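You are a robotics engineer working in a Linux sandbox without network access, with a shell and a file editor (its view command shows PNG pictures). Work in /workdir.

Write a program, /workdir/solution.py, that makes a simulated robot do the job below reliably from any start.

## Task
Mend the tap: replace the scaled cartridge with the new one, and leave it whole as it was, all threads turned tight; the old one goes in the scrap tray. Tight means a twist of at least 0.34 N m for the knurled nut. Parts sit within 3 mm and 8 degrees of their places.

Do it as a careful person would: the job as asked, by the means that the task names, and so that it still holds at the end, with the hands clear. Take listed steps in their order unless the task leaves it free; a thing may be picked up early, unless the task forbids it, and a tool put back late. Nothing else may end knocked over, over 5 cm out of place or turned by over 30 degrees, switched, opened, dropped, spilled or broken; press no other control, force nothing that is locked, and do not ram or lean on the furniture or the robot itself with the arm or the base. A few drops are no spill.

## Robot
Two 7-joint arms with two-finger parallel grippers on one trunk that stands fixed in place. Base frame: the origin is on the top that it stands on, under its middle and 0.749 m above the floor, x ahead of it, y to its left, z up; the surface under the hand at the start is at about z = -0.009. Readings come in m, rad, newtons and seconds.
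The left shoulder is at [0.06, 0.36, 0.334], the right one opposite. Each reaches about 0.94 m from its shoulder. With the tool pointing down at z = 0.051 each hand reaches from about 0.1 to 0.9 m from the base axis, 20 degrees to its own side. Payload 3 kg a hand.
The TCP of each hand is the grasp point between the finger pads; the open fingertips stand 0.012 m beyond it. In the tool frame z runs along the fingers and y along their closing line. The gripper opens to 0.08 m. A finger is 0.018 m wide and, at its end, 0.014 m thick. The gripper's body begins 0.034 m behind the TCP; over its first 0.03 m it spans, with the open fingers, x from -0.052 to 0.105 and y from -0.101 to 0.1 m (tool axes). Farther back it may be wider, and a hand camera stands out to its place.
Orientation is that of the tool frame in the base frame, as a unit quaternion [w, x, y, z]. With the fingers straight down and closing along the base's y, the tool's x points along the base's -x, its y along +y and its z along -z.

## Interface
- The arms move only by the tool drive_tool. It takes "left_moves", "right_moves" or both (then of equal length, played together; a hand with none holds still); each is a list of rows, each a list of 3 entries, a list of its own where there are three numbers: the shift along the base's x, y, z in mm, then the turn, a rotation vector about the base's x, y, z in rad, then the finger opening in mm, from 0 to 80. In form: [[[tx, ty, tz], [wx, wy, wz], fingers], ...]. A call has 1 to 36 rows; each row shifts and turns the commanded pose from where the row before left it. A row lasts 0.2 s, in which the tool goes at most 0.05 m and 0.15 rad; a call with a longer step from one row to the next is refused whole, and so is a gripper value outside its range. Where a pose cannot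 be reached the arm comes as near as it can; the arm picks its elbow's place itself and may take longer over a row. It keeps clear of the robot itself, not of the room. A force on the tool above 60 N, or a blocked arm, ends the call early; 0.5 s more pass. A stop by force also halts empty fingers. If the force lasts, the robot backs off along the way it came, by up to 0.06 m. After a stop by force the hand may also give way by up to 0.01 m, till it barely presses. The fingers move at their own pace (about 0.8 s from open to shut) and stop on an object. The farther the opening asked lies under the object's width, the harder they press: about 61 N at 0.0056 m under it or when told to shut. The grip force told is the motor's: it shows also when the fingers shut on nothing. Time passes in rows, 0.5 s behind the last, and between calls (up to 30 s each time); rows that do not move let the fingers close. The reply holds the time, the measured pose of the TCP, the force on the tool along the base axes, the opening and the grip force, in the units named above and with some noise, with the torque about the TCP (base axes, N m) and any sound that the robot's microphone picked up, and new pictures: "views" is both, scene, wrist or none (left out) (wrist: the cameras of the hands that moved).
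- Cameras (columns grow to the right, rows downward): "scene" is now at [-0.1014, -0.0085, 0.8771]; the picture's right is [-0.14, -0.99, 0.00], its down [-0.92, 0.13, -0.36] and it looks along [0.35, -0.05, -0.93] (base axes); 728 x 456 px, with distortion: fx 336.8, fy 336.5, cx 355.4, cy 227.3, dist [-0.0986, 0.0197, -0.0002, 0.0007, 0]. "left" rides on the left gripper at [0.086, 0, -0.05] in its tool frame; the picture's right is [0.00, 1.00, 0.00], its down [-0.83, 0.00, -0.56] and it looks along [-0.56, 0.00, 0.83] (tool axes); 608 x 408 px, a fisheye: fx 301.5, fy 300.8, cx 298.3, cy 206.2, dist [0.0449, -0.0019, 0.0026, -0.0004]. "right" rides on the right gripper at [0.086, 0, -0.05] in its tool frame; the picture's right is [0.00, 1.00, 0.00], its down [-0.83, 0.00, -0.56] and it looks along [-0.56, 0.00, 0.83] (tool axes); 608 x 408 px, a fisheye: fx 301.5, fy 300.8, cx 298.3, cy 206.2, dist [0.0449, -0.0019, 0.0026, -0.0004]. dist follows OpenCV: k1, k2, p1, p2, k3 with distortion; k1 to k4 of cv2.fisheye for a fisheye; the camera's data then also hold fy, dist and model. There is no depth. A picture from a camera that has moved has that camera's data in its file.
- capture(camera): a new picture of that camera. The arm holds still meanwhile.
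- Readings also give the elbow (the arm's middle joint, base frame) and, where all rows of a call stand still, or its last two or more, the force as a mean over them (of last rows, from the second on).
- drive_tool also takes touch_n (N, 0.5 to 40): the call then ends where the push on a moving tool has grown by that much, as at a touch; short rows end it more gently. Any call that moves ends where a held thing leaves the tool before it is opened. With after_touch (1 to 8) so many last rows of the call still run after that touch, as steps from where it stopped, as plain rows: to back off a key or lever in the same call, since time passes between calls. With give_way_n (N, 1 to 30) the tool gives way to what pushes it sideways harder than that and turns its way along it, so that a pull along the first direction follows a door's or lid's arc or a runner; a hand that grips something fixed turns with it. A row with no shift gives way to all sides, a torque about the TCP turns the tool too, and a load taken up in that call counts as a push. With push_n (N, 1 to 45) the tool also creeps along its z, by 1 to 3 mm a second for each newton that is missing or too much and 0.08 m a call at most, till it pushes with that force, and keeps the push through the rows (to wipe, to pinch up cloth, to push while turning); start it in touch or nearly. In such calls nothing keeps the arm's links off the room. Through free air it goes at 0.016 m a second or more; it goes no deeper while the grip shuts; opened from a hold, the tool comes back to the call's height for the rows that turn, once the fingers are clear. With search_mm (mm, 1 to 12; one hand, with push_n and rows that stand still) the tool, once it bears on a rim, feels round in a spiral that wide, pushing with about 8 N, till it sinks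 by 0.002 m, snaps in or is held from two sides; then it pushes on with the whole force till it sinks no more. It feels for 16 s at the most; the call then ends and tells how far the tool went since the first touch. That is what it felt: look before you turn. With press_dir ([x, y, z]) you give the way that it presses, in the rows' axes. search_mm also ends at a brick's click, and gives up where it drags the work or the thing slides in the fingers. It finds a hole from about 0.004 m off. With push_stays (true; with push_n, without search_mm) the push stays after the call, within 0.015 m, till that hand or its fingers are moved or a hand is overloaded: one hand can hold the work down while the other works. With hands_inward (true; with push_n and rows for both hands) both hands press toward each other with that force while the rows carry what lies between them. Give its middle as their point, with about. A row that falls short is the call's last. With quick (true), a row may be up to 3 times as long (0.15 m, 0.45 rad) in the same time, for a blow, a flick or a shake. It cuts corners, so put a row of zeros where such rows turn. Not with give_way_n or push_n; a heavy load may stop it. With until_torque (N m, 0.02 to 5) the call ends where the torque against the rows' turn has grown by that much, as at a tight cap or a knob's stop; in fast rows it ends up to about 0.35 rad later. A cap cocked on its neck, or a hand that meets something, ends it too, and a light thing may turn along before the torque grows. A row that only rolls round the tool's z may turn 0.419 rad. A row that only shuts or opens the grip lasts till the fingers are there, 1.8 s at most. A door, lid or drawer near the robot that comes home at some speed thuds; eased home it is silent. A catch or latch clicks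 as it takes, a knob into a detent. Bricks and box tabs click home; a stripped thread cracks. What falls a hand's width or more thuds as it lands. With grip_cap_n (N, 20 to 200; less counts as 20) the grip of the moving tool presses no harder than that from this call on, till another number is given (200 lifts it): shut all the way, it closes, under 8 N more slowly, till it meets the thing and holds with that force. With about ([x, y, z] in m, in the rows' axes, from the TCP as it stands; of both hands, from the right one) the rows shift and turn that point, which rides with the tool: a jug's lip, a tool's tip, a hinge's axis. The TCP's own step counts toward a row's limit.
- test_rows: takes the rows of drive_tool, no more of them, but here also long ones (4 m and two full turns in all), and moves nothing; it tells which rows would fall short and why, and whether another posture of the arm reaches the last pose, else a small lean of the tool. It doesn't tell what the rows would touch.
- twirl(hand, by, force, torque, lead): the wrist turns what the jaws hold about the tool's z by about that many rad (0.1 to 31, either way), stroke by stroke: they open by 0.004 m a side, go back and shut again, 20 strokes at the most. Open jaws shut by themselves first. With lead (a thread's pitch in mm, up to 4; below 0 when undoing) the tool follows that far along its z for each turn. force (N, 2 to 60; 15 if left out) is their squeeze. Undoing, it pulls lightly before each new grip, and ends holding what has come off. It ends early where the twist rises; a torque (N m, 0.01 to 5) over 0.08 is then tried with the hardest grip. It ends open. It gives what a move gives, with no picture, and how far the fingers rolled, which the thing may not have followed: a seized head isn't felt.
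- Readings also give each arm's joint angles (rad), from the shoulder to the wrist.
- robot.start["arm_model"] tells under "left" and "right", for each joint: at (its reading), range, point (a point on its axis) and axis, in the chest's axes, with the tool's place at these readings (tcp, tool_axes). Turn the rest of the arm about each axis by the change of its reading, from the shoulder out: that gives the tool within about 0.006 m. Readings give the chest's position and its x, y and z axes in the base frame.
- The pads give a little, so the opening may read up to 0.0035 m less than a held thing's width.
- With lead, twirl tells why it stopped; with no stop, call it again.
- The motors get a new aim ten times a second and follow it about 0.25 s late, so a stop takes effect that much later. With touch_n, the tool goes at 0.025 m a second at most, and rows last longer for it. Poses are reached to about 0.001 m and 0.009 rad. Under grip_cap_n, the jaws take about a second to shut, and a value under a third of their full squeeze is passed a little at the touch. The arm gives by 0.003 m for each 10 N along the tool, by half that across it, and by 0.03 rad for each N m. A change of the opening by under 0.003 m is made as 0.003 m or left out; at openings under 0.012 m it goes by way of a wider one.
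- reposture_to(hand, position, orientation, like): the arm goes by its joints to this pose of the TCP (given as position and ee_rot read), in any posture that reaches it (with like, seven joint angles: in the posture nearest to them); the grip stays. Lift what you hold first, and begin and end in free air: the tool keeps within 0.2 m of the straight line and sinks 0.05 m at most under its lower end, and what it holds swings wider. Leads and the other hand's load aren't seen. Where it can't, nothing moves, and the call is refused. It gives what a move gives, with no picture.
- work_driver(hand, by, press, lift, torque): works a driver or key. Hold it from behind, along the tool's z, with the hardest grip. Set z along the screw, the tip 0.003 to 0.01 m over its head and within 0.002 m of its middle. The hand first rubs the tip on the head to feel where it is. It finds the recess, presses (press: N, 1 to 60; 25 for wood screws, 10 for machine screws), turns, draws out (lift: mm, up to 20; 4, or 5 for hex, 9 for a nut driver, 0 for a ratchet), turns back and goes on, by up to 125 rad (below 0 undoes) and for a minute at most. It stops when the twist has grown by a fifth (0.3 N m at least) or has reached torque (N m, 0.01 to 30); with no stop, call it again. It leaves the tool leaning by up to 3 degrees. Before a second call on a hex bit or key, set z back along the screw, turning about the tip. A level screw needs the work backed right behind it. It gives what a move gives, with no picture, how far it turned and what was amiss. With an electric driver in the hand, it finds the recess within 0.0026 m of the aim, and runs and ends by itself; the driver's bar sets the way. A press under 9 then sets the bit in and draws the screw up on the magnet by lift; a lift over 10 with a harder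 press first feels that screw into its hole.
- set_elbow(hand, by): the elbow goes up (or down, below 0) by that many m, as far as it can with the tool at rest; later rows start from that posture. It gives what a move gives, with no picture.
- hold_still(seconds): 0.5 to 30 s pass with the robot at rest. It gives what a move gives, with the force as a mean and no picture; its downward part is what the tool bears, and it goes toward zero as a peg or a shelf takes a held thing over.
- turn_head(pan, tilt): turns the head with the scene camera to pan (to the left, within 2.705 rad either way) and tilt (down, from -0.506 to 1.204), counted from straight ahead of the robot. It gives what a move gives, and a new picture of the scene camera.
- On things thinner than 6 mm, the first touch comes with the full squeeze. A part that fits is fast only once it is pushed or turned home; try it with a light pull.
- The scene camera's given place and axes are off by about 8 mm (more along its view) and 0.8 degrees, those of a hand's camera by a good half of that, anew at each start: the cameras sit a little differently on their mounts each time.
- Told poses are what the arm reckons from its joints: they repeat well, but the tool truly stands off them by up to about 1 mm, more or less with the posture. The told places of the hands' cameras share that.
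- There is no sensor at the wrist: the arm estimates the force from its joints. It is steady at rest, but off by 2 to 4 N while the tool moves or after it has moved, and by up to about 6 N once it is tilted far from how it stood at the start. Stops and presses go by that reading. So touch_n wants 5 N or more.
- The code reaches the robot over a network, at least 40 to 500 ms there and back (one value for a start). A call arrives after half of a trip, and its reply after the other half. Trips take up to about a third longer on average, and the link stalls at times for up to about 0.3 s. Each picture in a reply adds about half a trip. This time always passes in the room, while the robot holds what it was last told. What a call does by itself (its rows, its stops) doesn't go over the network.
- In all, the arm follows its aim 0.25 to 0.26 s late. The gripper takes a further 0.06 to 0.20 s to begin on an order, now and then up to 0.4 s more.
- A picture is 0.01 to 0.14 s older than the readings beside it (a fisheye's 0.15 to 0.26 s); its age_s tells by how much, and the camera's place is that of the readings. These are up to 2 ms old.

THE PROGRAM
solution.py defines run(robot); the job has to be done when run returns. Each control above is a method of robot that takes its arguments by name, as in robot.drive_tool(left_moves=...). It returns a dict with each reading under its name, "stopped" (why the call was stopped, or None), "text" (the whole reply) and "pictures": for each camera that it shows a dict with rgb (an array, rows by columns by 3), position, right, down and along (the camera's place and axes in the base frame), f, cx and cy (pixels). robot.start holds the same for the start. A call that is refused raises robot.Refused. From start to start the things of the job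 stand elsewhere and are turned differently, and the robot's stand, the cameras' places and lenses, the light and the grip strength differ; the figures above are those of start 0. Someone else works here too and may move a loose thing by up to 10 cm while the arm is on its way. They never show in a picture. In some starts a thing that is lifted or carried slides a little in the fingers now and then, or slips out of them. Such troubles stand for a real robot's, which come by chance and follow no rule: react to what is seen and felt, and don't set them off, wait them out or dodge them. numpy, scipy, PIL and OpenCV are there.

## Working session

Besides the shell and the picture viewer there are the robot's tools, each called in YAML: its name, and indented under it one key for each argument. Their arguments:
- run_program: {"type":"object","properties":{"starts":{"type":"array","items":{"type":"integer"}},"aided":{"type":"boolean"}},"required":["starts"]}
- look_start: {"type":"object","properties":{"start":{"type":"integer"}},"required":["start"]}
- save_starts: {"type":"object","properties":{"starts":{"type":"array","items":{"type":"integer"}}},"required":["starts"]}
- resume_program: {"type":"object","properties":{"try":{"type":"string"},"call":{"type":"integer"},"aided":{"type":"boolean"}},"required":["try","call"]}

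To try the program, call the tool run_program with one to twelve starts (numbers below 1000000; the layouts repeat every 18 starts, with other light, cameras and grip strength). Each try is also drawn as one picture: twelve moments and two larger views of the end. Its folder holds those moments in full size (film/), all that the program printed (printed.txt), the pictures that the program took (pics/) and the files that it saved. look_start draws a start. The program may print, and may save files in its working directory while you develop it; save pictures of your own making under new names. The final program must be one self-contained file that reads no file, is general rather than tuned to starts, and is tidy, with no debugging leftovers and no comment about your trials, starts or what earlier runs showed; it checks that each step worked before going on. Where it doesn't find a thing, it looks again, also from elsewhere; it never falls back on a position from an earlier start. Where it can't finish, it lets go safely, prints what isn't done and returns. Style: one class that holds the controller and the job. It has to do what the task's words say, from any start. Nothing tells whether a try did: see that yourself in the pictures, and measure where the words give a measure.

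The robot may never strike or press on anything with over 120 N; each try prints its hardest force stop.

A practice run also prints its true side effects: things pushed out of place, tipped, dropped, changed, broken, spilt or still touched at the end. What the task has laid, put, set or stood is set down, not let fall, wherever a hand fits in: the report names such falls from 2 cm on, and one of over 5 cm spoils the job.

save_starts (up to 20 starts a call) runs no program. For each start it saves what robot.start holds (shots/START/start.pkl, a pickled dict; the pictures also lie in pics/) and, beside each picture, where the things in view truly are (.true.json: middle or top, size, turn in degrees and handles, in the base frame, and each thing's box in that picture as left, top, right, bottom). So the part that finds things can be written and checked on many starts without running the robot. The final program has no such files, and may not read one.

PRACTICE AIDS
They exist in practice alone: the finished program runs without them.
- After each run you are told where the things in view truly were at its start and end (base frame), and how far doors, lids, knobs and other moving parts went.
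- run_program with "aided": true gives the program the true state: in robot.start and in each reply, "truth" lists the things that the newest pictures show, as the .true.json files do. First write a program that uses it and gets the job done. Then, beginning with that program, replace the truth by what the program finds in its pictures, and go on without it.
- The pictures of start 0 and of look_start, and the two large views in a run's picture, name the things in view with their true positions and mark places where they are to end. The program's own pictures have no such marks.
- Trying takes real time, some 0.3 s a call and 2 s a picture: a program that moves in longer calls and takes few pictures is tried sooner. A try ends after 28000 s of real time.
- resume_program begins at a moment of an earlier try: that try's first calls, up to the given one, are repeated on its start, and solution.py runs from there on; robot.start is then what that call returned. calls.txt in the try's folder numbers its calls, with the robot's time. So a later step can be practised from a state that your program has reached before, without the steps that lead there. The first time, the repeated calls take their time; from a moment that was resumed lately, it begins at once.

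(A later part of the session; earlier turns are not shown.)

```bash
cd /workdir && grep -av "Trying\|>look \|set_fingers\|rise>\|regrip_nut" runs/017_start1/printed.txt | cut -c1-165 | sed 's/stopped in row/stop/; s/ : the force.*//' | head -150
```

```text
   5.5 survey>park_left_arm [562.6, -49.3, 361.1] h-0.0 l0.1 F[-1.0, -0.5, 0.4] Tz-0.16 w79.9 
   match v0 ? 0.57 [256.4, 97.8, -5.0, -100.0, 0.0]
  13.9 survey>measure_whole_tap>views_of_tap>travel [256.5, 98.1, 260.7] h14.6 l0.3 F[-0.1, -1.7, -1.0] Tz0.16 w79.9 
   match v1 ? 0.39 [272.4, 87.2, -5.0, -102.0, 0.0]
   match v1 ? 0.50 [267.1, 84.5, -5.0, -98.0, 0.0]
   match v1 ? 0.61 [267.1, 84.5, -5.0, -100.0, 0.0]
   match v1 ? 0.46 [264.4, 81.8, -5.0, -100.0, 0.0]
   match v1 ? 0.36 [267.1, 81.8, -5.0, -102.0, 0.0]
   match v1 ? 0.27 [267.1, 76.5, -5.0, -102.0, 0.0]
   match v1 ? 0.27 [269.7, 73.8, -5.0, -100.0, 0.0]
   match v1 ? 0.26 [269.7, 71.2, -5.0, -100.0, 0.0]
   match v1 ? 0.23 [272.4, 71.2, -5.0, -102.0, 0.0]
   CAL mount [-0.35 -1.24  0.49] [-0.06  0.01 -0.09] site [266.73  81.85  -5.48 -99.73] scale 0.9862 support 0.64
  24.8 survey>measure_whole_tap>views_of_tap>travel [266.8, 81.5, 211.8] h58.7 l0.5 F[-0.3, -0.3, 0.3] Tz0.13 w79.9 
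   CAL mount [-0.08 -1.57  1.01] [-0.39  0.15 -0.17] site [268.7   82.47  -7.59 -99.63] scale 0.9949 support 0.63
  29.2 survey>measure_whole_tap>views_of_tap>travel [268.3, 82.7, 211.4] h127.0 l0.4 F[-0.9, -1.8, -0.5] Tz0.07 w79.9 
   CAL mount [-0.03 -1.62  1.13] [-0.46  0.17 -0.16] site [268.67  82.57  -7.01 -99.63] scale 0.9935 support 0.64
  33.8 survey>measure_whole_tap>views_of_tap>travel [268.6, 82.7, 211.8] h-169.7 l0.2 F[-0.7, -1.6, 0.3] Tz0.04 w79.9 
   CAL mount [-0.03 -1.68  1.15] [-0.45  0.2  -0.19] site [268.66  82.61  -7.15 -99.55] scale 0.9938 support 0.64
   fit v0 ? 0.74 [258.6, 96.0, -7.1, -98.9, 0.0] 
   match v0 ? 0.76 [204.0, -188.0, -7.2, 84.0, 0.0]
   match v0 ? 0.74 [204.0, -188.0, -7.2, 84.0, 0.0]
   match v0 new cartridge 0.44 [192.0, 188.0, -7.2, 68.8, 0.0]
Done: find and measure the tap
  43.2 pick>approach>go_above>travel [269.3, 82.1, 209.6] h80.4 l0.2 F[0.4, -0.6, -0.6] Tz0.08 w66.0 
   match v5 lever 0.54 [268.7, 82.6, 132.2, -99.6, 0.0]
   fit v5 lever 0.66 [268.7, 82.4, 132.2, -99.5, 0.6] ('TRUE', [0.263, 0.049, 0.147], 0.127, -99.0, 2)
  45.5 pick>move [267.9, 82.9, 195.6] h80.2 l0.3 F[-0.5, -2.4, -0.8] Tz0.17 w66.0 
  48.3 pick>lower>move [268.8, 83.2, 147.2] h80.5 l0.1 F[0.7, -0.7, -0.8] Tz0.12 w66.0 
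  55.3 set_down>carry_over>travel [331.7, 216.8, 51.8] h120.3 l0.7 F[-1.7, 0.3, -0.5] Tz0.24 w42.6 
   match v6 lever 0.57 [331.4, 217.5, 37.0, -60.0, 6.0]
   fit v6 lever 0.40 [331.8, 217.0, 37.2, -60.4, 2.2] ('TRUE', [0.349, 0.187, 0.051], 0.031, -60.0, 3)
   fit v6 lever 0.65 [331.3, 217.6, 36.7, -60.0, 5.8] ('TRUE', [0.349, 0.187, 0.051], 0.031, -60.0, 3)
   GRIP lever moved [-0.2  -0.04  0.29] turned [-0.11 -5.8   0.05]
  58.0 set_down>move [331.3, 216.4, 20.1] h120.2 l5.2 F[-0.6, 0.1, -1.1] Tz-0.02 w42.6 
  60.1 set_down>lower>move [331.7, 217.5, 7.9] h120.3 l5.3 F[0.5, -1.0, 0.4] Tz0.12 w42.6 ['stop 7
   match v7 lever 0.46 [332.0, 216.2, -7.2, -59.9, 0.0]
   fit v7 lever 0.50 [331.9, 216.0, -7.8, -59.8, 0.1] ('TRUE', [0.349, 0.186, 0.008], -0.009, -59.0, 0)
Done: take the lever off
  70.8 pick>approach>go_above>travel [269.4, 83.1, 180.6] h100.4 l0.3 F[-2.0, -1.7, 0.3] Tz0.18 w75.6 
   match v8 dome cover 0.46 [268.7, 82.6, 84.4, -99.6, 0.0]
   fit v8 dome cover 0.56 [268.6, 82.6, 84.3, -99.6, 0.2] ('TRUE', [0.269, 0.082, 0.106], 0.084, -99.0, 0)
  73.1 pick>move [268.1, 82.8, 166.5] h100.4 l0.4 F[-0.3, 0.3, -0.3] Tz0.23 w75.6 
  75.9 pick>lower>move [269.5, 82.5, 117.9] h100.4 l0.3 F[0.9, -1.4, 0.0] Tz0.15 w75.6 
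  83.7 set_down>carry_over>travel [364.5, -72.8, 71.2] h100.1 l0.3 F[-0.7, 0.3, 0.7] Tz0.12 w51.2 
   match v9 dome cover 0.35 [363.9, -72.7, 37.6, -100.1, 0.3]
   fit v9 dome cover 0.63 [364.7, -73.2, 38.2, -100.1, 0.6] ('TRUE', [0.364, -0.073, 0.059], 0.037, -100.0, 0)
   fit v9 dome cover 0.63 [364.7, -73.2, 38.2, -100.1, 0.6] ('TRUE', [0.364, -0.073, 0.059], 0.037, -100.0, 0)
   GRIP dome cover moved [ 0.97 -0.68 -0.58] turned [ 0.06 -0.64  0.  ]
  86.4 set_down>move [364.4, -71.0, 37.8] h100.1 l0.8 F[-0.8, -2.2, 0.6] Tz0.00 w51.2 
  88.5 set_down>lower>move [363.5, -71.5, 25.3] h100.1 l0.3 F[-0.2, -1.5, -0.8] Tz0.06 w51.2 ['stop 6
   match v10 dome cover 0.36 [363.7, -73.1, -7.2, -99.9, 0.0]
   fit v10 dome cover 0.54 [363.9, -72.7, -7.6, -99.9, 0.1] ('TRUE', [0.363, -0.072, 0.013], -0.009, -100.0, 0)
Done: take the dome cover off
  98.0 measure_open_tap>views_of_tap>travel [269.6, 82.7, 185.5] h18.3 l0.4 F[0.2, -1.9, -0.8] Tz-0.05 w79.9 
 104.7 measure_open_tap>views_of_tap>travel [269.1, 82.9, 184.6] h-164.4 l0.3 F[0.4, -0.5, -2.1] Tz0.06 w79.9 
   CAL mount [-0.12 -1.6   0.93] [-0.33  0.18 -0.17] site [268.61  82.67  -8.78 -99.51] scale 0.9982 support 0.66
Done: measure the open tap
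 110.6 pick>approach>go_above>travel [269.7, 82.3, 188.7] h100.6 l0.2 F[1.6, -1.4, -0.5] Tz0.02 w57.1 
   match v13 stop ring 0.62 [268.6, 82.7, 113.6, -99.5, 0.0]
   fit v13 stop ring 0.66 [268.5, 83.0, 113.2, -99.5, 0.2] ('TRUE', [0.269, 0.082, 0.118], 0.113, -99.0, 0)
 112.9 pick>move [268.5, 82.7, 174.4] h100.6 l0.2 F[0.5, -1.3, 1.8] Tz0.18 w57.1 
 115.7 pick>lower>move [269.1, 82.6, 127.1] h100.6 l0.4 F[-1.2, -1.2, 0.0] Tz0.05 w57.1 
 124.2 set_down>carry_over>travel [412.3, 39.9, 49.2] h39.8 l0.3 F[-0.1, -0.3, -1.0] Tz-0.08 w32.7 
   match v14 stop ring 0.58 [416.5, 43.7, 27.0, -161.0, 15.0]
   fit v14 stop ring 0.45 [413.6, 40.5, 35.4, -160.4, 1.1] ('TRUE', [0.412, 0.039, 0.04], 0.036, -160.0, 0)
   fit v14 stop ring 0.58 [418.8, 45.1, 25.0, -160.8, 12.1] ('TRUE', [0.412, 0.039, 0.04], 0.036, -160.0, 0)
   GRIP stop ring moved [-11.    -0.36  10.83] turned [ 0.01 12.08  0.  ]
 126.8 set_down>move [402.3, 31.0, 26.1] h40.1 l12.1 F[-2.6, -1.6, 0.3] Tz0.11 w32.7 
 129.2 set_down>lower>move [402.2, 31.0, 7.5] h40.1 l12.0 F[-0.9, 0.8, 0.7] Tz0.15 w32.7 ['stop 7
   match v15 stop ring 0.61 [402.0, 28.7, -8.8, -159.9, 0.0]
   fit v15 stop ring 0.57 [404.0, 30.7, -9.0, -159.9, 0.0] ('TRUE', [0.404, 0.03, -0.005], -0.009, -160.0, 0)
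Done: take the stop ring off
 139.0 pick>approach>go_above>travel [269.1, 82.7, 179.9] h100.6 l0.3 F[-0.3, -2.3, 0.0] Tz-0.12 w70.9 
   match v16 knurled nut 0.67 [268.6, 82.7, 86.5, -99.5, 0.0]
   fit v16 knurled nut 0.85 [268.7, 82.5, 87.1, -99.5, 0.3] ('TRUE', [0.269, 0.082, 0.1], 0.086, -99.0, 0)
 141.3 pick>move [268.3, 82.1, 165.2] h100.9 l0.2 F[0.8, -1.5, 0.3] Tz0.06 w70.9 
 144.1 pick>lower>move [268.0, 83.6, 117.2] h100.4 l0.2 F[0.5, -2.1, 0.7] Tz0.09 w70.9 
 154.2 pick>unscrew [268.4, 82.6, 118.5] h-149.6 l0.0 F[1.5, -1.0, -0.5] Tz0.16 w46.5 
 155.2 pick>unscrew [268.4, 82.6, 118.5] h-149.8 l0.0 F[3.7, 3.7, -12.5] Tz0.08 w46.5 
 156.2 pick>unscrew [268.4, 82.6, 118.5] h-149.8 l0.0 F[0.9, -0.7, 0.5] Tz0.06 w46.5 
 166.1 pick>unscrew [268.6, 82.5, 118.2] h-149.6 l0.1 F[0.7, -1.4, -3.7] Tz-0.04 w45.9 
 167.0 pick>unscrew [268.6, 82.5, 118.2] h-149.5 l0.2 F[1.5, 2.2, -10.7] Tz0.00 w45.9 
 168.0 pick>unscrew [268.6, 82.5, 118.2] h-149.6 l0.1 F[1.1, 1.4, -6.5] Tz0.08 w45.9 
 177.6 pick>unscrew [268.8, 82.8, 118.4] h-150.0 l0.2 F[0.5, -0.7, -3.5] Tz0.16 w46.2 
 178.6 pick>unscrew [268.8, 82.7, 118.4] h-150.2 l0.3 F[4.3, 2.6, -12.1] Tz0.16 w45.9 
 179.7 pick>unscrew [268.8, 82.7, 118.4] h-150.3 l0.3 F[2.8, 0.5, -4.5] Tz0.11 w45.9 
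 189.0 pick>unscrew [268.1, 82.5, 118.6] h-149.4 l0.2 F[-3.3, -2.9, -0.5] Tz-0.04 w46.5 
 190.0 pick>unscrew [268.2, 82.4, 118.6] h-149.5 l0.2 F[-2.6, 0.2, -9.0] Tz-0.02 w46.5 
 191.0 pick>unscrew [268.2, 82.5, 118.6] h-149.5 l0.2 F[-3.4, -3.0, -1.0] Tz-0.03 w46.5 
 200.5 pick>unscrew [268.9, 82.9, 118.5] h-149.3 l0.3 F[2.7, 0.5, -1.5] Tz0.33 w46.2 
 201.5 pick>unscrew [268.9, 82.8, 118.5] h-149.4 l0.3 F[4.9, 3.7, -10.4] Tz0.32 w46.2 
 202.4 pick>unscrew [268.9, 82.9, 118.5] h-149.4 l0.3 F[2.9, 0.3, -1.3] Tz0.32 w46.2 
 211.4 pick>unscrew [268.6, 82.7, 117.6] h-149.5 l0.1 F[0.0, -3.5, -1.0] Tz0.15 w46.5 
 212.3 pick>unscrew [268.8, 82.6, 121.9] h-149.7 l0.1 F[-0.7, -3.9, -1.2] Tz-0.02 w46.5 
 222.2 set_down>carry_over>travel [428.9, 105.0, 62.3] h10.1 l0.1 F[-0.2, -1.4, 0.0] Tz0.21 w46.5 
   match v17 knurled nut 0.72 [431.2, 105.1, 34.8, 60.3, 2.9]
   fit v17 knurled nut 0.82 [429.4, 105.0, 35.4, 60.2, 0.3] ('TRUE', [0.429, 0.105, 0.049], 0.035, -177.0, 0)
   fit v17 knurled nut 0.79 [429.9, 105.0, 35.3, 60.3, 1.6] ('TRUE', [0.429, 0.105, 0.049], 0.035, -177.0, 0)
   GRIP knurled nut moved [-0.46  0.19  0.36] turned [-0.01 -0.33 -0.  ]
 224.8 set_down>move [428.0, 103.6, 30.1] h9.6 l0.1 F[0.0, -1.0, -1.1] Tz-0.01 w46.5 
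 227.1 set_down>lower>move [427.5, 104.6, 17.3] h9.6 l0.5 F[-0.8, -0.6, 0.3] Tz0.13 w46.5 ['stop 7
   match v18 knurled nut 0.75 [427.0, 104.7, -8.8, 59.9, 0.0]
   fit v18 knurled nut 0.65 [427.0, 104.7, -8.9, 59.9, 0.2] ('TRUE', [0.428, 0.104, 0.004], -0.009, -178.0, 0)
Done: take the knurled nut off
 236.2 pick>approach>go_above>travel [268.6, 83.3, 198.4] h80.3 l0.1 F[-1.1, -1.4, 0.0] Tz-0.05 w33.7 
   match v19 old cartridge 0.39 [268.6, 82.7, 72.3, -99.5, 0.0]
   fit v19 old cartridge 0.54 [268.6, 82.1, 74.1, -99.1, 0.8] ('TRUE', [0.269, 0.082, 0.111], 0.073, -99.0, 0)
 238.7 pick>move [268.7, 83.0, 184.9] h80.9 l0.1 F[-0.5, -1.2, -0.1] Tz-0.01 w33.7 
 241.4 pick>lower>move [269.1, 82.8, 136.8] h80.9 l0.4 F[0.7, -1.0, -0.7] Tz0.08 w33.7 
Giving up: the old cartridge could not be brought to the tray. Not done: put the old cartridge in the scrap tray; put the new cartridge in; screw the knurled nut tig
 247.9 withdraw>set_down>carry_over>travel [204.2, -54.9, 98.7] h79.9 l0.9 F[-0.3, -1.0, -0.7] Tz0.27 w9.6 
   match v20 old cartridge 0.44 [204.3, -56.5, 36.5, -100.2, 0.5]
   fit v20 old cartridge 0.60 [204.3, -56.2, 36.7, -100.2, 1.1] ('TRUE', [0.204, -0.056, 0.074], 0.035, -100.0, 1)
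   fit v20 old cartridge 0.60 [204.3, -56.2, 36.7, -100.2, 1.1] ('TRUE', [0.204, -0.056, 0.074], 0.035, -100.0, 1)
   GRIP old cartridge moved [ 1.05 -0.16 -0.18] turned [-0.23 -1.23  0.  ]
 250.7 withdraw>set_down>move [204.7, -53.7, 65.1] h80.0 l2.0 F[-1.1, -2.2, 0.6] Tz0.22 w9.6 
 252.7 withdraw>set_down>lower>move [205.0, -53.8, 54.7] h80.0 l2.4 F[-1.9, -1.3, -0.1] Tz0.00 w9.6 ['stop 6
   match v21 old cartridge 0.48 [204.2, -57.9, -8.8, 77.7, 0.0]
   fit v21 old cartridge 0.60 [204.0, -57.9, -8.5, 80.0, 0.1] ('TRUE', [0.204, -0.057, 0.029], -0.009, -100.0, 0)
cpu 27 s, pictures 22
```

```bash
cd /workdir && ls && wc -l src/* dev/* && cat mk
```

```text
build
dev
mk
pics
runs
shots
solution.py
src
start0
   211 src/a_geom.py
    82 src/b_things.py
   253 src/c_see.py
    48 src/d_paths.py
   554 src/e_job.py
   274 dev/a_geom.py
    39 dev/ba.py
    33 dev/ba2.py
    85 dev/base.py
     1 dev/cal012.npy
    21 dev/e1.py
    33 dev/e10.py
    15 dev/e11.py
    23 dev/e12.py
    22 dev/e13.py
    21 dev/e2.py
    20 dev/e3.py
    24 dev/e4.py
    32 dev/e5.py
    32 dev/e6.py
    35 dev/e7.py
    15 dev/e8.py
    37 dev/e9.py
     7 dev/ed.py
    15 dev/lib.py
    25 dev/m1.py
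    20 dev/m2.py
    19 dev/m3.py
    27 dev/m4.py
    22 dev/m5.py
    20 dev/m6.py
    54 dev/meas.py
    21 dev/s1.py
    10 dev/s2.py
    21 dev/sheet.py
    19 dev/t1.py
    60 dev/wrap.py
  2250 total
#!/bin/bash
# mk [final | extra.py]
cd /workdir; cat src/*.py > build/plain.py
if [ "$1" = final ]; then cp build/plain.py solution.py; else cat build/plain.py dev/wrap.py $1 > solution.py; fi
python3 -c "import ast;ast.parse(open('solution.py').read())" && wc -l build/plain.py
```

```bash
cd /workdir && cat src/a_geom.py src/b_things.py
```

```text
"""Mends a mixer tap: takes it apart, changes the cartridge and builds it up again.

Lengths are in mm and angles in rad. A pose is a 4 x 4 matrix. Shapes are given
at nominal size, with z up from the part's foot; the true size is measured.
"""
import itertools
from types import SimpleNamespace as Record

import cv2
import numpy as np
from scipy.spatial.transform import Rotation

UP = np.array([0.0, 0.0, 1.0])


# ---------------------------------------------------------------- poses

def pose(shift=(0, 0, 0), turn=(0, 0, 0)):
    matrix = np.eye(4)
    matrix[:3, :3] = cv2.Rodrigues(np.array(turn, float))[0]
    matrix[:3, 3] = shift
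    return matrix


def inverse(matrix):
    result = np.eye(4)
    result[:3, :3] = matrix[:3, :3].T
    result[:3, 3] = -matrix[:3, 3] @ matrix[:3, :3]
    return result


def apply(matrix, points):
    return np.asarray(points, float) @ matrix[:3, :3].T + matrix[:3, 3]


def shifted(matrix, shift):
    return pose(shift) @ matrix


def raised(matrix, height):
    return shifted(matrix, (0, 0, height))


def turned(matrix, turn, about=None):
    """The pose turned by a rotation vector in base axes, about a point or its own origin."""
    about = matrix[:3, 3] if about is None else np.asarray(about, float)
    return pose(about, turn) @ pose(-about) @ matrix


def turn_between(first, second):
    return Rotation.from_matrix(second[:3, :3] @ first[:3, :3].T).as_rotvec()


def unit(vectors):
    return vectors / np.maximum(np.linalg.norm(vectors, axis=-1, keepdims=True), 1e-9)


def grid(*axes):
    return np.stack(np.meshgrid(*axes, indexing="ij"), -1)


def wrapped(angle, period=2 * np.pi):
    return (angle + period / 2) % period - period / 2


def yaw_of(matrix):
    return np.arctan2(matrix[1, 0], matrix[0, 0])


def lean_of(matrix):
    return np.arccos(np.clip(matrix[2, 2], -1, 1))


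def apart(first, second):
    return np.linalg.norm(first[:3, 3] - second[:3, 3])


def tool_pose(point, heading, pitch=0.0):
    """Fingers down with the camera facing along heading; pitch above 0 lifts the camera's side."""
    return pose(point, (0, 0, heading)) @ pose(turn=(0, np.pi + pitch, 0))


def heading_of(tool):
    return np.arctan2(-tool[0, 1], tool[1, 1])


# ---------------------------------------------------------------- shapes

def cone(z0, z1, r0, r1=None, bore=0.0, lines="side low high", at=(0, 0)):
    """A round solid; lines names those of its edges that show in a picture."""
    return Record(round=True, z0=z0, z1=z1, r0=r0, r1=r0 if r1 is None else r1, bore=bore,
                  lines=lines, frame=pose((*at, 0)))


def block(x, y, z, lines="side low high", taper=0.0, frame=None):
    """A box over three ranges, whose top may be narrower by taper on each side."""
    low, high = np.array([x, y, z], float).T
    return Record(round=False, low=low, high=high, taper=taper, lines=lines,
                  frame=pose() if frame is None else frame)


def scaled(shape, scale):
    result = []
    for solid in shape:
        lengths = {name: value * scale for name, value in vars(solid).items() if name not in ("round", "lines", "frame")}
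        frame = shifted(solid.frame, (scale - 1) * solid.frame[:3, 3])
        result.append(Record(round=solid.round, lines=solid.lines, frame=frame, **lengths))
    return result


def placed(shape, matrix):
    return [Record(**{**vars(solid), "frame": matrix @ solid.frame}) for solid in shape]


def distance(shape, points):
    """About how far the points lie outside of the shape (below 0: inside)."""
    nearest = np.full(points.shape[:-1], np.inf)
    for solid in shape:
        local = apply(inverse(solid.frame), points)
        if solid.round:
            radius, z = np.hypot(local[..., 0], local[..., 1]), local[..., 2]
            slope = (solid.r1 - solid.r0) / (solid.z1 - solid.z0)
            wall = (radius - solid.r0 - slope * (z - solid.z0)) / np.hypot(1, slope)
            across = np.maximum(radius - max(solid.r0, solid.r1), solid.bore - radius if solid.bore else -np.inf)
            beyond = np.stack([across, np.maximum(solid.z0 - z, z - solid.z1)], -1)
        else:
            wall = -np.inf
            beyond = np.maximum(solid.low - local, local - solid.high)
            if solid.taper:
                share = (local[..., 2:] - solid.low[2]) / (solid.high[2] - solid.low[2])
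                beyond[..., :2] += solid.taper * np.clip(share, 0, 1)
        gap = np.linalg.norm(np.maximum(beyond, 0), axis=-1) + np.minimum(beyond.max(-1), 0)
        nearest = np.minimum(nearest, np.maximum(gap, wall))
    return nearest


def segment(start, end, count):
    share = (np.arange(count)[:, None] + 0.75) / (count + 0.5)
    start, end = np.asarray(start, float), np.asarray(end, float)
    return start + share * (end - start), np.tile(unit(end - start), (count, 1))


def circle(radius, z, count):
    angle = (np.arange(count) + 0.5) * 2 * np.pi / count
    cos, sin = np.cos(angle), np.sin(angle)
    return np.c_[radius * cos, radius * sin, np.full(count, z)], np.c_[-sin, cos, np.zeros(count)]


def corners(solid, count=24):
    """The lower and the upper rim of a solid, in its own frame."""
    if solid.round:
        return circle(solid.r0, solid.z0, count)[0], circle(solid.r1, solid.z1, count)[0]
    (x0, y0, z0), (x1, y1, z1), t = solid.low, solid.high, solid.taper
    return (np.array([[x0, y0, z0], [x1, y0, z0], [x1, y1, z0], [x0, y1, z0]]),
            np.array([[x0 + t, y0 + t, z1], [x1 - t, y0 + t, z1], [x1 - t, y1 - t, z1], [x0 + t, y1 - t, z1]]))


def skin(shape, spacing=9.0):
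    """Points spread over the shape's surface."""
    points = []
    for solid in shape:
        if solid.round:
            levels = np.linspace((solid.r0, solid.z0), (solid.r1, solid.z1), 2 + int((solid.z1 - solid.z0) / spacing))
            local = np.concatenate([circle(r, z, 4 + int(6 * r / spacing))[0] for r, z in levels])
        else:
            local = grid(*(np.linspace(a, b, 2 + int((b - a) / spacing)) for a, b in zip(solid.low, solid.high)))
            local = local[((local == solid.low) | (local == solid.high)).any(-1)]
        points.append(apply(solid.frame, local))
    return np.concatenate(points)


def samples_on(length):
    return int(np.clip(length / 2.5, 2, 40))


def outline(shape, eye):
    """Points on the shape's edges and on its contour as seen from eye, with their tangents."""
    points, tangents = [], []
    for solid in shape:
        lines = []
        if solid.round:
            rims = (("low", solid.r0, solid.z0), ("high", solid.r1, solid.z1),
                    ("under", solid.bore, solid.z0), ("mouth", solid.bore, solid.z1))
            lines += [circle(r, z, 8 + samples_on(6 * r)) for name, r, z in rims if name in solid.lines]
            if "side" in solid.lines:
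                x, y, z = apply(inverse(solid.frame), eye)
                slope = (solid.r1 - solid.r0) / (solid.z1 - solid.z0)
                reach = (solid.r0 + slope * (z - solid.z0)) / max(np.hypot(x, y), 1e-6)
                for side in (-1, 1) if abs(reach) < 1 else ():
                    angle = np.arctan2(y, x) + side * np.arccos(reach)
                    way = np.array([np.cos(angle), np.sin(angle)])
                    lines.append(segment([*(solid.r0 * way), solid.z0], [*(solid.r1 * way), solid.z1],
                                         samples_on(solid.z1 - solid.z0)))
        else:
            low, high = corners(solid)
            pairs = {"side": zip(low, high), "low": zip(low, np.roll(low, 1, 0)),
                     "high": zip(high, np.roll(high, 1, 0))}
            for name in solid.lines.split():
                lines += [segment(a, b, samples_on(np.linalg.norm(b - a))) for a, b in pairs[name]]
        points += [apply(solid.frame, line[0]) for line in lines]
        tangents += [line[1] @ solid.frame[:3, :3].T for line in lines]
    return np.concatenate(points), np.concatenate(tangents)


def hidden(shape, points, eye):
    """Which of the points the shape hides from eye."""
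    steps = np.cumsum(np.geomspace(0.9, 14, 48))[:, None]
    rays = points[:, None] + unit(eye - points)[:, None] * steps
    return distance(shape, rays).min(1) < -0.25


# ---------------------------------------------------------------- the things

BOARD = [block((-62.5, 81.9), (-52.9, 52.9), (0.5, 18.9)), block((-3, 23), (-75, 75), (0, 4), "")]
BODY = [cone(18.9, 93.3, 25.6, lines="side"), cone(93.3, 105.3, 20.15, bore=17.2, lines=""),
        block((20, 132.5), (-14, 14), (36, 55.6), "high", frame=pose(turn=(0, -0.19, 0)))]
CARTRIDGE = [cone(0.5, 8.7, 16.5), cone(8.7, 36.4, 16.5, lines="side high"), cone(36.4, 48, 11.4, lines="side high"),
             block((-4.87, 4.87), (-4.87, 4.87), (48.5, 74), "side low"),
             block((-4.87, 4.87), (-4.87, 4.87), (74, 77.3), "side high", taper=1.42),
             block((-3.6, 3.6), (-19.3, 19.3), (16.2, 24.1))]
NUT = [cone(0, 23.5, 23.26, bore=20.3, lines="side low under"), cone(23.5, 27.15, 23.26, bore=11.9, lines="high mouth")]
RING = [cone(0, 8.5, 16.6, bore=11.6, lines="side low high mouth under")]
DOME = [cone(0, 30.7, 25.8, bore=23.8, lines="side low"), cone(30.7, 35.5, 25.8, 25.1, 22, "side"),
        cone(35.5, 39.8, 25.1, 22.9, 13.1, "side"), cone(39.8, 43, 22.9, 19.6, 13.1, "side"),
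        cone(43, 45.1, 19.6, 15.2, 13.1, "side mouth")]
LEVER = [cone(0, 22.2, 21.05, lines="side high"), cone(22.2, 25.5, 21.05, 14.9, lines="side"),
         cone(25.5, 27.5, 14.9, 5, lines=""),
         block((18, 90.2), (-9.8, 9.8), (16, 21.2), "low high", frame=pose(turn=(0, -0.129, 0)))]
TRAY_RIM = [block((-62.5, 62.5), (-48, 48), (0, 27), "high")]
TRAY = [block((-66, 66), y, (0, 29)) for y in ((-51, -43), (43, 51))]
TRAY += [block(x, (-51, 51), (0, 29)) for x in ((-66, -57), (57, 66))]
LEAFLET = [block((-12, 60), (-250, 250), (0, 370), frame=pose(turn=(0, 0.56, 0))),
           block((120, 230), (-250, 250), (0, 200))]
ROBOT = [cone(0, 90, 58), block((-40, 65), (-30, 30), (60, 140)), *placed([cone(0, 500, 40)], pose(turn=(0, -0.1, 0))),
         block((-100, 150), (250, 470), (0, 15)), cone(0, 400, 85, at=(60, 360)),
         block((-100, 150), (-470, -250), (0, 15)), cone(0, 400, 85, at=(60, -360))]

STEM_TOP = 159.9
THREAD_PITCH = 1.5
THREAD_LENGTH = 5.0

SHOULDER = np.array([60.0, -360.0, 334.0])
CAMERA_MOUNT = pose((86.2, 0.25, -50.65), (0, -0.5977, 0)) @ pose(turn=(0, 0, np.pi / 2))
FINGERTIP = 12.0
PALM = 34.5
HAND = [block((-31, 31), (-101, 101), (-100, -PALM)), block((31, 105), (-17, 17), (-90, -PALM)),
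        block((-52, -31), (-25, 25), (-90, -PALM)), cone(-270, -100, 55)]


def fingers(opening):
    half = opening / 2
    one = [block((-9, 9), (half, half + 14), (-6, FINGERTIP)), block((-10, 10), (half + 8, half + 21), (-15, -6)),
           block((-11, 11), (half + 12, half + 30), (-PALM, -15))]
    return one + placed(one, pose(turn=(0, 0, np.pi)))


def pad_edges(opening):
    """The edges of the dark finger pads that stand out in every picture of the hand's camera."""
    lines = (segment((9, 9, -4), (9, 9, 7), 8), segment((9, 2, 9.3), (9, 7, 9.3), 4),
             segment((-9, 2, -5.25), (-9, 6, -5.25), 4))
    points, tangents = (np.concatenate(column) for column in zip(*lines))
    points[:, 1] += opening / 2
    return np.r_[points, points * [1, -1, 1]], np.r_[tangents, tangents * [1, -1, 1]]


def parts_at(scale):
    """The loose parts at their true size.

    seat is the height of a part's foot in the tap, height that of the grip over
    its foot. period is the turn after which it looks the same (0: any turn),
    spins are the hand's headings on it, twists the turns to try when it is fitted.
    """
    def part(name, shape, seat, width, height, colour, squeeze=200, push=10, period=0, spins=range(0, 360, 20),
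             twists=(0,)):
        return Record(name=name, shape=scaled(shape, scale), seat=seat * scale, width=width * scale, height=height,
                      colour=colour, squeeze=squeeze, push=push, period=np.radians(period), spins=np.radians(spins),
                      twists=itertools.cycle(np.radians(twists)), pose=None, where="tap")

    def under_palm(seat):
        return (STEM_TOP - seat) * scale - PALM + 1.2

    def cartridge(name, colour):
        return part(name, CARTRIDGE, 82.6, 9.7, 48.5 * scale + FINGERTIP + 2.5, colour, period=180,
                    spins=(0, 90, 180, 270), twists=(0, 6, -6, 90))

    return (part("lever", LEVER, 140.2, 42.1, 15.5 * scale, (0.1, 0.25), push=12, period=360,
                 spins=(180, 150, 210, 0, 30, 330), twists=(-2, 3, -7)),
            part("dome cover", DOME, 93.35, 51.6, under_palm(93.35), (0.1, 0.25), squeeze=40, push=16),
            part("stop ring", RING, 122.6, 33.2, FINGERTIP + 1.3, (0.7, 0.9), squeeze=30, push=8),
            part("knurled nut", NUT, 95.45, 46.5, under_palm(95.45 + THREAD_LENGTH), (0.35, 0.9), push=8),
            cartridge("old cartridge", (0.2, 0.5)), cartridge("new cartridge", (-0.3, -0.5)))
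```

```bash
cd /workdir && cat src/c_see.py src/d_paths.py
```

```text
# ---------------------------------------------------------------- pictures

MAP_STEP = 4.0
MAP = grid(np.arange(-20, 760, MAP_STEP), np.arange(-600, 600, MAP_STEP), [0.0])[:, :, 0]


def told_camera(picture):
    axes = np.stack([picture["right"], picture["down"], picture["along"]], 1)
    return pose(1000 * np.array(picture["position"]), Rotation.from_matrix(axes).as_rotvec())


def view_of(picture):
    """A picture as brightness, redness and blueness, on log scales so that shade leaves the last two alone."""
    smooth = cv2.GaussianBlur(np.asarray(picture["rgb"], np.float32), (0, 0), 0.7)
    red, green, blue = np.moveaxis(np.log(smooth + 25), -1, 0)
    usable = np.zeros(red.shape, np.float32)
    usable[4:-4, 4:-4] = 1
    if picture["model"] == "fisheye":
        rows, columns = np.indices(red.shape)
        usable *= np.hypot(columns - picture["cx"], rows - picture["cy"]) < 1.08 * picture["f"]
    return Record(lens=picture, camera=told_camera(picture), usable=usable, edge_maps=None,
                  tones=np.dstack([(red + green + blue) / 3, red - green, blue - green]))


def project(view, points):
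    """Pixels of points that are given in the camera's frame."""
    lens = view.lens
    x, y, z = np.moveaxis(points, -1, 0)
    k = lens["dist"]
    if lens["model"] == "fisheye":
        radius = np.maximum(np.hypot(x, y), 1e-9)
        angle = np.arctan2(radius, z)
        gain = angle * np.polyval([*k[::-1], 1], np.minimum(angle, 1.5) ** 2) / radius
        u, v = x * gain, y * gain
    else:
        x, y = x / np.maximum(z, 1), y / np.maximum(z, 1)
        square = x * x + y * y
        gain = np.polyval([k[4], k[1], k[0], 1], square)
        u = x * gain + 2 * k[2] * x * y + k[3] * (square + 2 * x * x)
        v = y * gain + 2 * k[3] * x * y + k[2] * (square + 2 * y * y)
    return np.stack([lens["f"] * u + lens["cx"], lens["fy"] * v + lens["cy"]], -1)


def pixels_of(view, points):
    return project(view, apply(inverse(view.camera), points))


def sample(image, pixels):
    flat = pixels.reshape(len(pixels), -1, 2).astype(np.float32)
    values = cv2.remap(image, flat, None, cv2.INTER_LINEAR, borderMode=cv2.BORDER_REPLICATE)
    return values.reshape(pixels.shape[:-1] + image.shape[2:])


def silhouette(view, shape, border):
    """The pixels that a shape in the base frame covers, with a border round them."""
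    mask = np.zeros(view.usable.shape, np.uint8)
    for solid in shape:
        points = apply(inverse(view.camera), skin([solid], 25))
        points = points[points[:, 2] > 0]
        if len(points):
            cv2.fillConvexPoly(mask, cv2.convexHull(np.clip(project(view, points), -3000, 3000).astype(np.int32)), 1)
    return cv2.dilate(mask, np.ones((2 * border + 1,) * 2, np.uint8)) > 0


def table_map(view, height):
    """The picture laid out on a level plane, with its colours told against that of the table."""
    pixels = pixels_of(view, MAP + height * UP)
    tones, seen = sample(view.tones, pixels), sample(view.usable, pixels) > 0.9
    middle = seen & (MAP[..., 0] > 60) & (MAP[..., 0] < 620) & (np.abs(MAP[..., 1]) < 450)
    known = tones[middle if middle.any() else ...].reshape(-1, 3)
    order = np.argsort(known[:, 1] - known[:, 2])
    light, red, blue = np.moveaxis(tones - np.median(known[order[:len(order) // 2]], 0), -1, 0)
    warmth = red - blue
    bare = seen & (np.abs(cv2.blur(warmth, (3, 3))) < 0.13) & (np.abs(light) < 0.5)
    return Record(seen=seen, bare=bare, light=light, red=red * seen, warmth=warmth * seen)


def best_stamp(patches, yaws):
    """Where on the table map the masks best fill their rectangles: (mask, x range, y range, weight) each."""
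    size = int(max(np.hypot(np.abs(x).max(), np.abs(y).max()) for _, x, y, _ in patches) / MAP_STEP) + 1
    offsets = MAP_STEP * grid(np.arange(-size, size + 1), np.arange(-size, size + 1), [0])[:, :, 0]
    found = []
    for yaw in yaws:
        u, v, _ = np.moveaxis(apply(pose(turn=(0, 0, -yaw)), offsets), -1, 0)
        score = 0
        for mask, x, y, weight in patches:
            kernel = ((u > x[0]) & (u < x[1]) & (v > y[0]) & (v < y[1])).astype(np.float32)
            score += weight * cv2.filter2D(mask.astype(np.float32), -1, kernel / kernel.sum(),
                                           borderType=cv2.BORDER_CONSTANT)
        found.append((score.max(), pose(MAP.reshape(-1, 3)[score.argmax()], (0, 0, yaw))))
    return max(found, key=lambda entry: entry[0])


def find_rectangle(mask, bare, half_length, half_width):
    """The pose of a rectangle of the mask with bare table round it, or None."""
    x, y = np.array([-half_length, half_length]), np.array([-half_width, half_width])
    outer = [-20, 20]
    score, place = best_stamp([(mask * 1.0 - 0.6 * bare, x, y, 1), (bare * 1.0 - 0.5 * mask, x + outer, y + outer, 1)],
                              np.radians(np.arange(0, 180, 3)))
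    return place if score > 0.4 else None


def find_board(table):
    return find_rectangle((table.warmth > 0.36) & (table.red < 0.44), table.bare, 75, 55)


def find_tray(table):
    return find_rectangle(table.red > 0.44, table.bare, 63, 48)


def find_leaflet(table):
    """The middle of the leaflet's lower edge, with x toward its back, or None."""
    paper = (table.warmth > 0.11) & (table.light > -0.15)
    score, place = best_stamp([(paper, (0, 60), (-215, 215), 1), (table.bare, (-30, 0), (-215, 215), 1),
                               (table.bare, (0, 40), (215, 290), 0.2), (table.bare, (0, 40), (-290, -215), 0.2)],
                              np.radians(np.arange(-50, 51, 2)))
    return place if score > 1.5 else None


def visible_edges(view, shape, place, covers=()):
    """Points and tangents, in the shape's frame, of those edges that the camera can see."""
    points, tangents = outline(shape, apply(inverse(place), view.camera[:3, 3]))
    there = apply(place, points)
    seen = sample(view.usable, pixels_of(view, there)) > 0.9
    seen[seen] = ~hidden(placed(shape, place) + list(covers), there[seen], view.camera[:3, 3])
    return points[seen], tangents[seen]


def traced(view, points, tangents):
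    """Pixels and picture normals of edge points that are given in the camera's frame."""
    pixels = project(view, points)
    along = unit(project(view, points + 0.1 * tangents) - pixels)
    return pixels, along[:, ::-1] * [1, -1]


def edge_maps(view):
    """For twelve directions: how clearly an edge with that normal runs by each pixel."""
    if view.edge_maps is None:
        tones = view.tones * np.float32([1, 1.5, 1.5])
        du, dv = cv2.Sobel(tones, -1, 1, 0) / 4, cv2.Sobel(tones, -1, 0, 1) / 4
        uu, uv, vv = (cv2.blur((a * b).sum(-1), (3, 3)) for a, b in ((du, du), (du, dv), (dv, dv)))
        faint = 0.04 ** 2 + 2 * np.percentile(uu + vv, 30)
        view.edge_maps = np.array([
            np.maximum(((uu - vv) * np.cos(angle) + 2 * uv * np.sin(angle)) / (uu + vv + faint), 0) ** 2 * view.usable
            for angle in np.arange(12) * np.pi / 6], np.float32)
    return view.edge_maps


def match(view, shape, places, ways, covers=()):
    """The best of the poses, each tried with shifts of up to the given vectors either way, and its score."""
    maps, best = edge_maps(view), (0.0, places[0])
    step = 2.5 * apart(view.camera, places[0]) / view.lens["f"]
    shares = grid(*(np.linspace(-1, 1, 2 * int(np.linalg.norm(way) / step) + 3) for way in ways))
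    shifts = shares.reshape(-1, len(ways)) @ np.array(ways, float)
    for place in places:
        points, tangents = visible_edges(view, shape, place, covers)
        if len(points) < 20:
            continue
        matrix = inverse(view.camera) @ place
        pixels, normals = traced(view, apply(matrix, points), tangents @ matrix[:3, :3].T)
        layer = np.rint(np.arctan2(normals[:, 1], normals[:, 0]) * 12 / np.pi).astype(int) % 12
        slopes = pixels_of(view, apply(place, points) + np.eye(3)[:, None]) - pixels
        moved = np.rint(pixels + np.tensordot(shifts, slopes, 1)).astype(int)
        columns, rows = np.moveaxis(np.clip(moved, 0, np.array(maps.shape[:0:-1]) - 1), -1, 0)
        scores = maps[layer, rows, columns].sum(1) / (len(points) + 15)
        if scores.max() > best[0]:
            best = scores.max(), shifted(place, shifts[scores.argmax()])
    return best


def nearest_edges(view, pixels, normals, reach):
    """For each pixel: how far along its normal the likeliest edge lies, and how clear it is."""
    offsets = np.arange(-reach - 1.5, reach + 1.6, 0.5)
    along = np.array([-1.5, 0, 1.5])[:, None] * (normals[:, ::-1] * [1, -1])[:, None, None]
    tones = sample(view.tones, pixels[:, None, None] + offsets[:, None, None] * normals[:, None, None] + along).mean(2)
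    strength = np.linalg.norm((tones[:, 4:] - tones[:, :-4]) * [1, 1.5, 1.5], axis=-1)
    before, middle, after = strength[:, :-2], strength[:, 1:-1], strength[:, 2:]
    merit = np.sqrt(middle) * np.exp(-0.5 * (offsets[3:-3] / (0.8 * reach)) ** 2)
    merit *= (middle >= before) & (middle > after)
    best = np.arange(len(pixels)), merit.argmax(1)
    a, b, c = before[best], middle[best], after[best]
    fine = np.clip(0.25 * (c - a) / np.maximum(2 * b - a - c, 1e-9), -0.25, 0.25)
    return offsets[3:-3][best[1]] + fine, (merit[best] > 0) * b ** 2 / (b ** 2 + 0.07 ** 2)


def fit_edges(edges, spread, reaches):
    """Finds the parameters that lay model edges on those of the pictures.

    edges(parameters) gives (view, points, tangents, placing) entries, where
    placing(parameters) is the matrix from the points' frame to the camera's.
    spread tells how far from 0 each parameter is likely to be. Also gives the
    share of the points that found an edge.
    """
    spread = np.asarray(spread, float)
    x, support = np.zeros(len(spread)), []
    for reach in reaches:
        entries = [entry for entry in edges(x * spread) if len(entry[1])]
        for _ in range(3):
            normal, pull, support = np.eye(len(x)), -x, [0] * 10
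            for view, points, tangents, placing in entries:
                matrix = placing(x * spread)
                pixels, normals = traced(view, apply(matrix, points), tangents @ matrix[:3, :3].T)
                miss, clear = nearest_edges(view, pixels, normals, reach)
                nudged = np.array([apply(placing((x + step) * spread), points) for step in 1e-3 * np.eye(len(x))])
                slopes = ((project(view, nudged) - pixels) * normals).sum(-1) / 1e-3
                weights = clear / (1 + (miss / (0.35 * reach)) ** 2)
                normal = normal + (slopes * weights) @ slopes.T
                pull = pull + (slopes * weights) @ miss
                support.extend(clear * (np.abs(miss) < 1))
            x = x + np.linalg.solve(normal, pull)
    return x * spread, np.mean(support)


def fit_pose(views, shape, start, spread, covers=(), frame=None, reaches=(4, 2.5, 2)):
    """Refines a pose by shifts along and turns about the axes of frame; gives it with its support."""
    frame = pose(start[:3, 3]) if frame is None else frame

    def place(x):
        return frame @ pose(x[:3], x[3:]) @ inverse(frame) @ start

    def edges(x):
        return [(view, *visible_edges(view, shape, place(x), covers),
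                 lambda x, view=view: inverse(view.camera) @ place(x)) for view in views]

    change, support = fit_edges(edges, spread, reaches)
    return place(change), support


def calibrate(sightings, mount, site, scale, reaches):
    """Finds the hand camera's mount and the tap's place and size together.

    sightings pairs each view with the shape, in the tap's frame, that it shows.
    """
    def mounted(x):
        return mount @ pose(x[:3], x[3:6])

    def sited(x):
        return site @ pose(x[6:9], (0, 0, x[9]))

    def edges(x):
        entries = []
        for view, shape in sightings:
            view.camera = view.tool @ mounted(x)
            entries.append((view, *pad_edges(view.opening), lambda x: inverse(mounted(x))))
            entries.append((view, *visible_edges(view, scaled(shape, scale), sited(x)),
                            lambda x, view=view: inverse(view.tool @ mounted(x)) @ sited(x)
                            @ np.diag([1 + x[10]] * 3 + [1])))
        return entries

    change, support = fit_edges(edges, [3, 3, 3, 0.01, 0.01, 0.01, 5, 5, 5, 0.03, 0.03], reaches)
    return mounted(change), sited(change), scale * (1 + change[10]), support


# ---------------------------------------------------------------- paths

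def wrist_of(tool):
    """Where the right arm's wrist joint stands at this pose of the tool."""
    axis = tool[:3, 2]
    flange = tool[:3, 3] - 207 * axis
    inward = (SHOULDER - flange) * [1, 1, 0]
    return flange + 88 * unit(inward - axis * (inward @ axis))


def easy_heading(point):
    """The heading at which the right wrist is in the middle of its range."""
    return np.arctan2(point[1] - SHOULDER[1], point[0] - SHOULDER[0]) + np.pi / 4


def roll_of(tool):
    return wrapped(heading_of(tool) - easy_heading(wrist_of(tool)))


def within_reach(tool):
    return 190 < np.linalg.norm(wrist_of(tool) - SHOULDER) < 725 and abs(roll_of(tool)) < 2.7 and tool[2, 2] < -0.45


def line(start, end, step=35.0):
    """The poses of a straight move; the heading goes round the way that the wrist allows."""
    first, last = (easy_heading(wrist_of(tool)) + roll_of(tool) for tool in (start, end))
    level = turned(start, -first * UP)
    lean, shift = turn_between(level, turned(end, -last * UP)), end[:3, 3] - start[:3, 3]
    count = 1 + int(max(np.linalg.norm(shift) / step, (np.linalg.norm(lean) + abs(last - first)) / 0.145))
    return [shifted(turned(turned(level, share * lean), (first + share * (last - first)) * UP), share * shift)
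            for share in np.linspace(0, 1, count + 1)]


def path_through(poses):
    return [each for start, end in zip(poses, poses[1:]) if not np.allclose(start, end) for each in line(start, end)]


def rows_of(path, opening):
    return [[(end[:3, 3] - start[:3, 3]).tolist(), turn_between(start, end).tolist(), float(opening)]
            for start, end in zip(path, path[1:])]


def screw_rows(angle, rise, opening, step=0.4):
    """Rows that turn the tool about the vertical while it rises."""
    count = 1 + int(abs(angle) / step)
    return [[[0, 0, float(rise / count)], [0, 0, float(angle / count)], float(opening)]] * count
```

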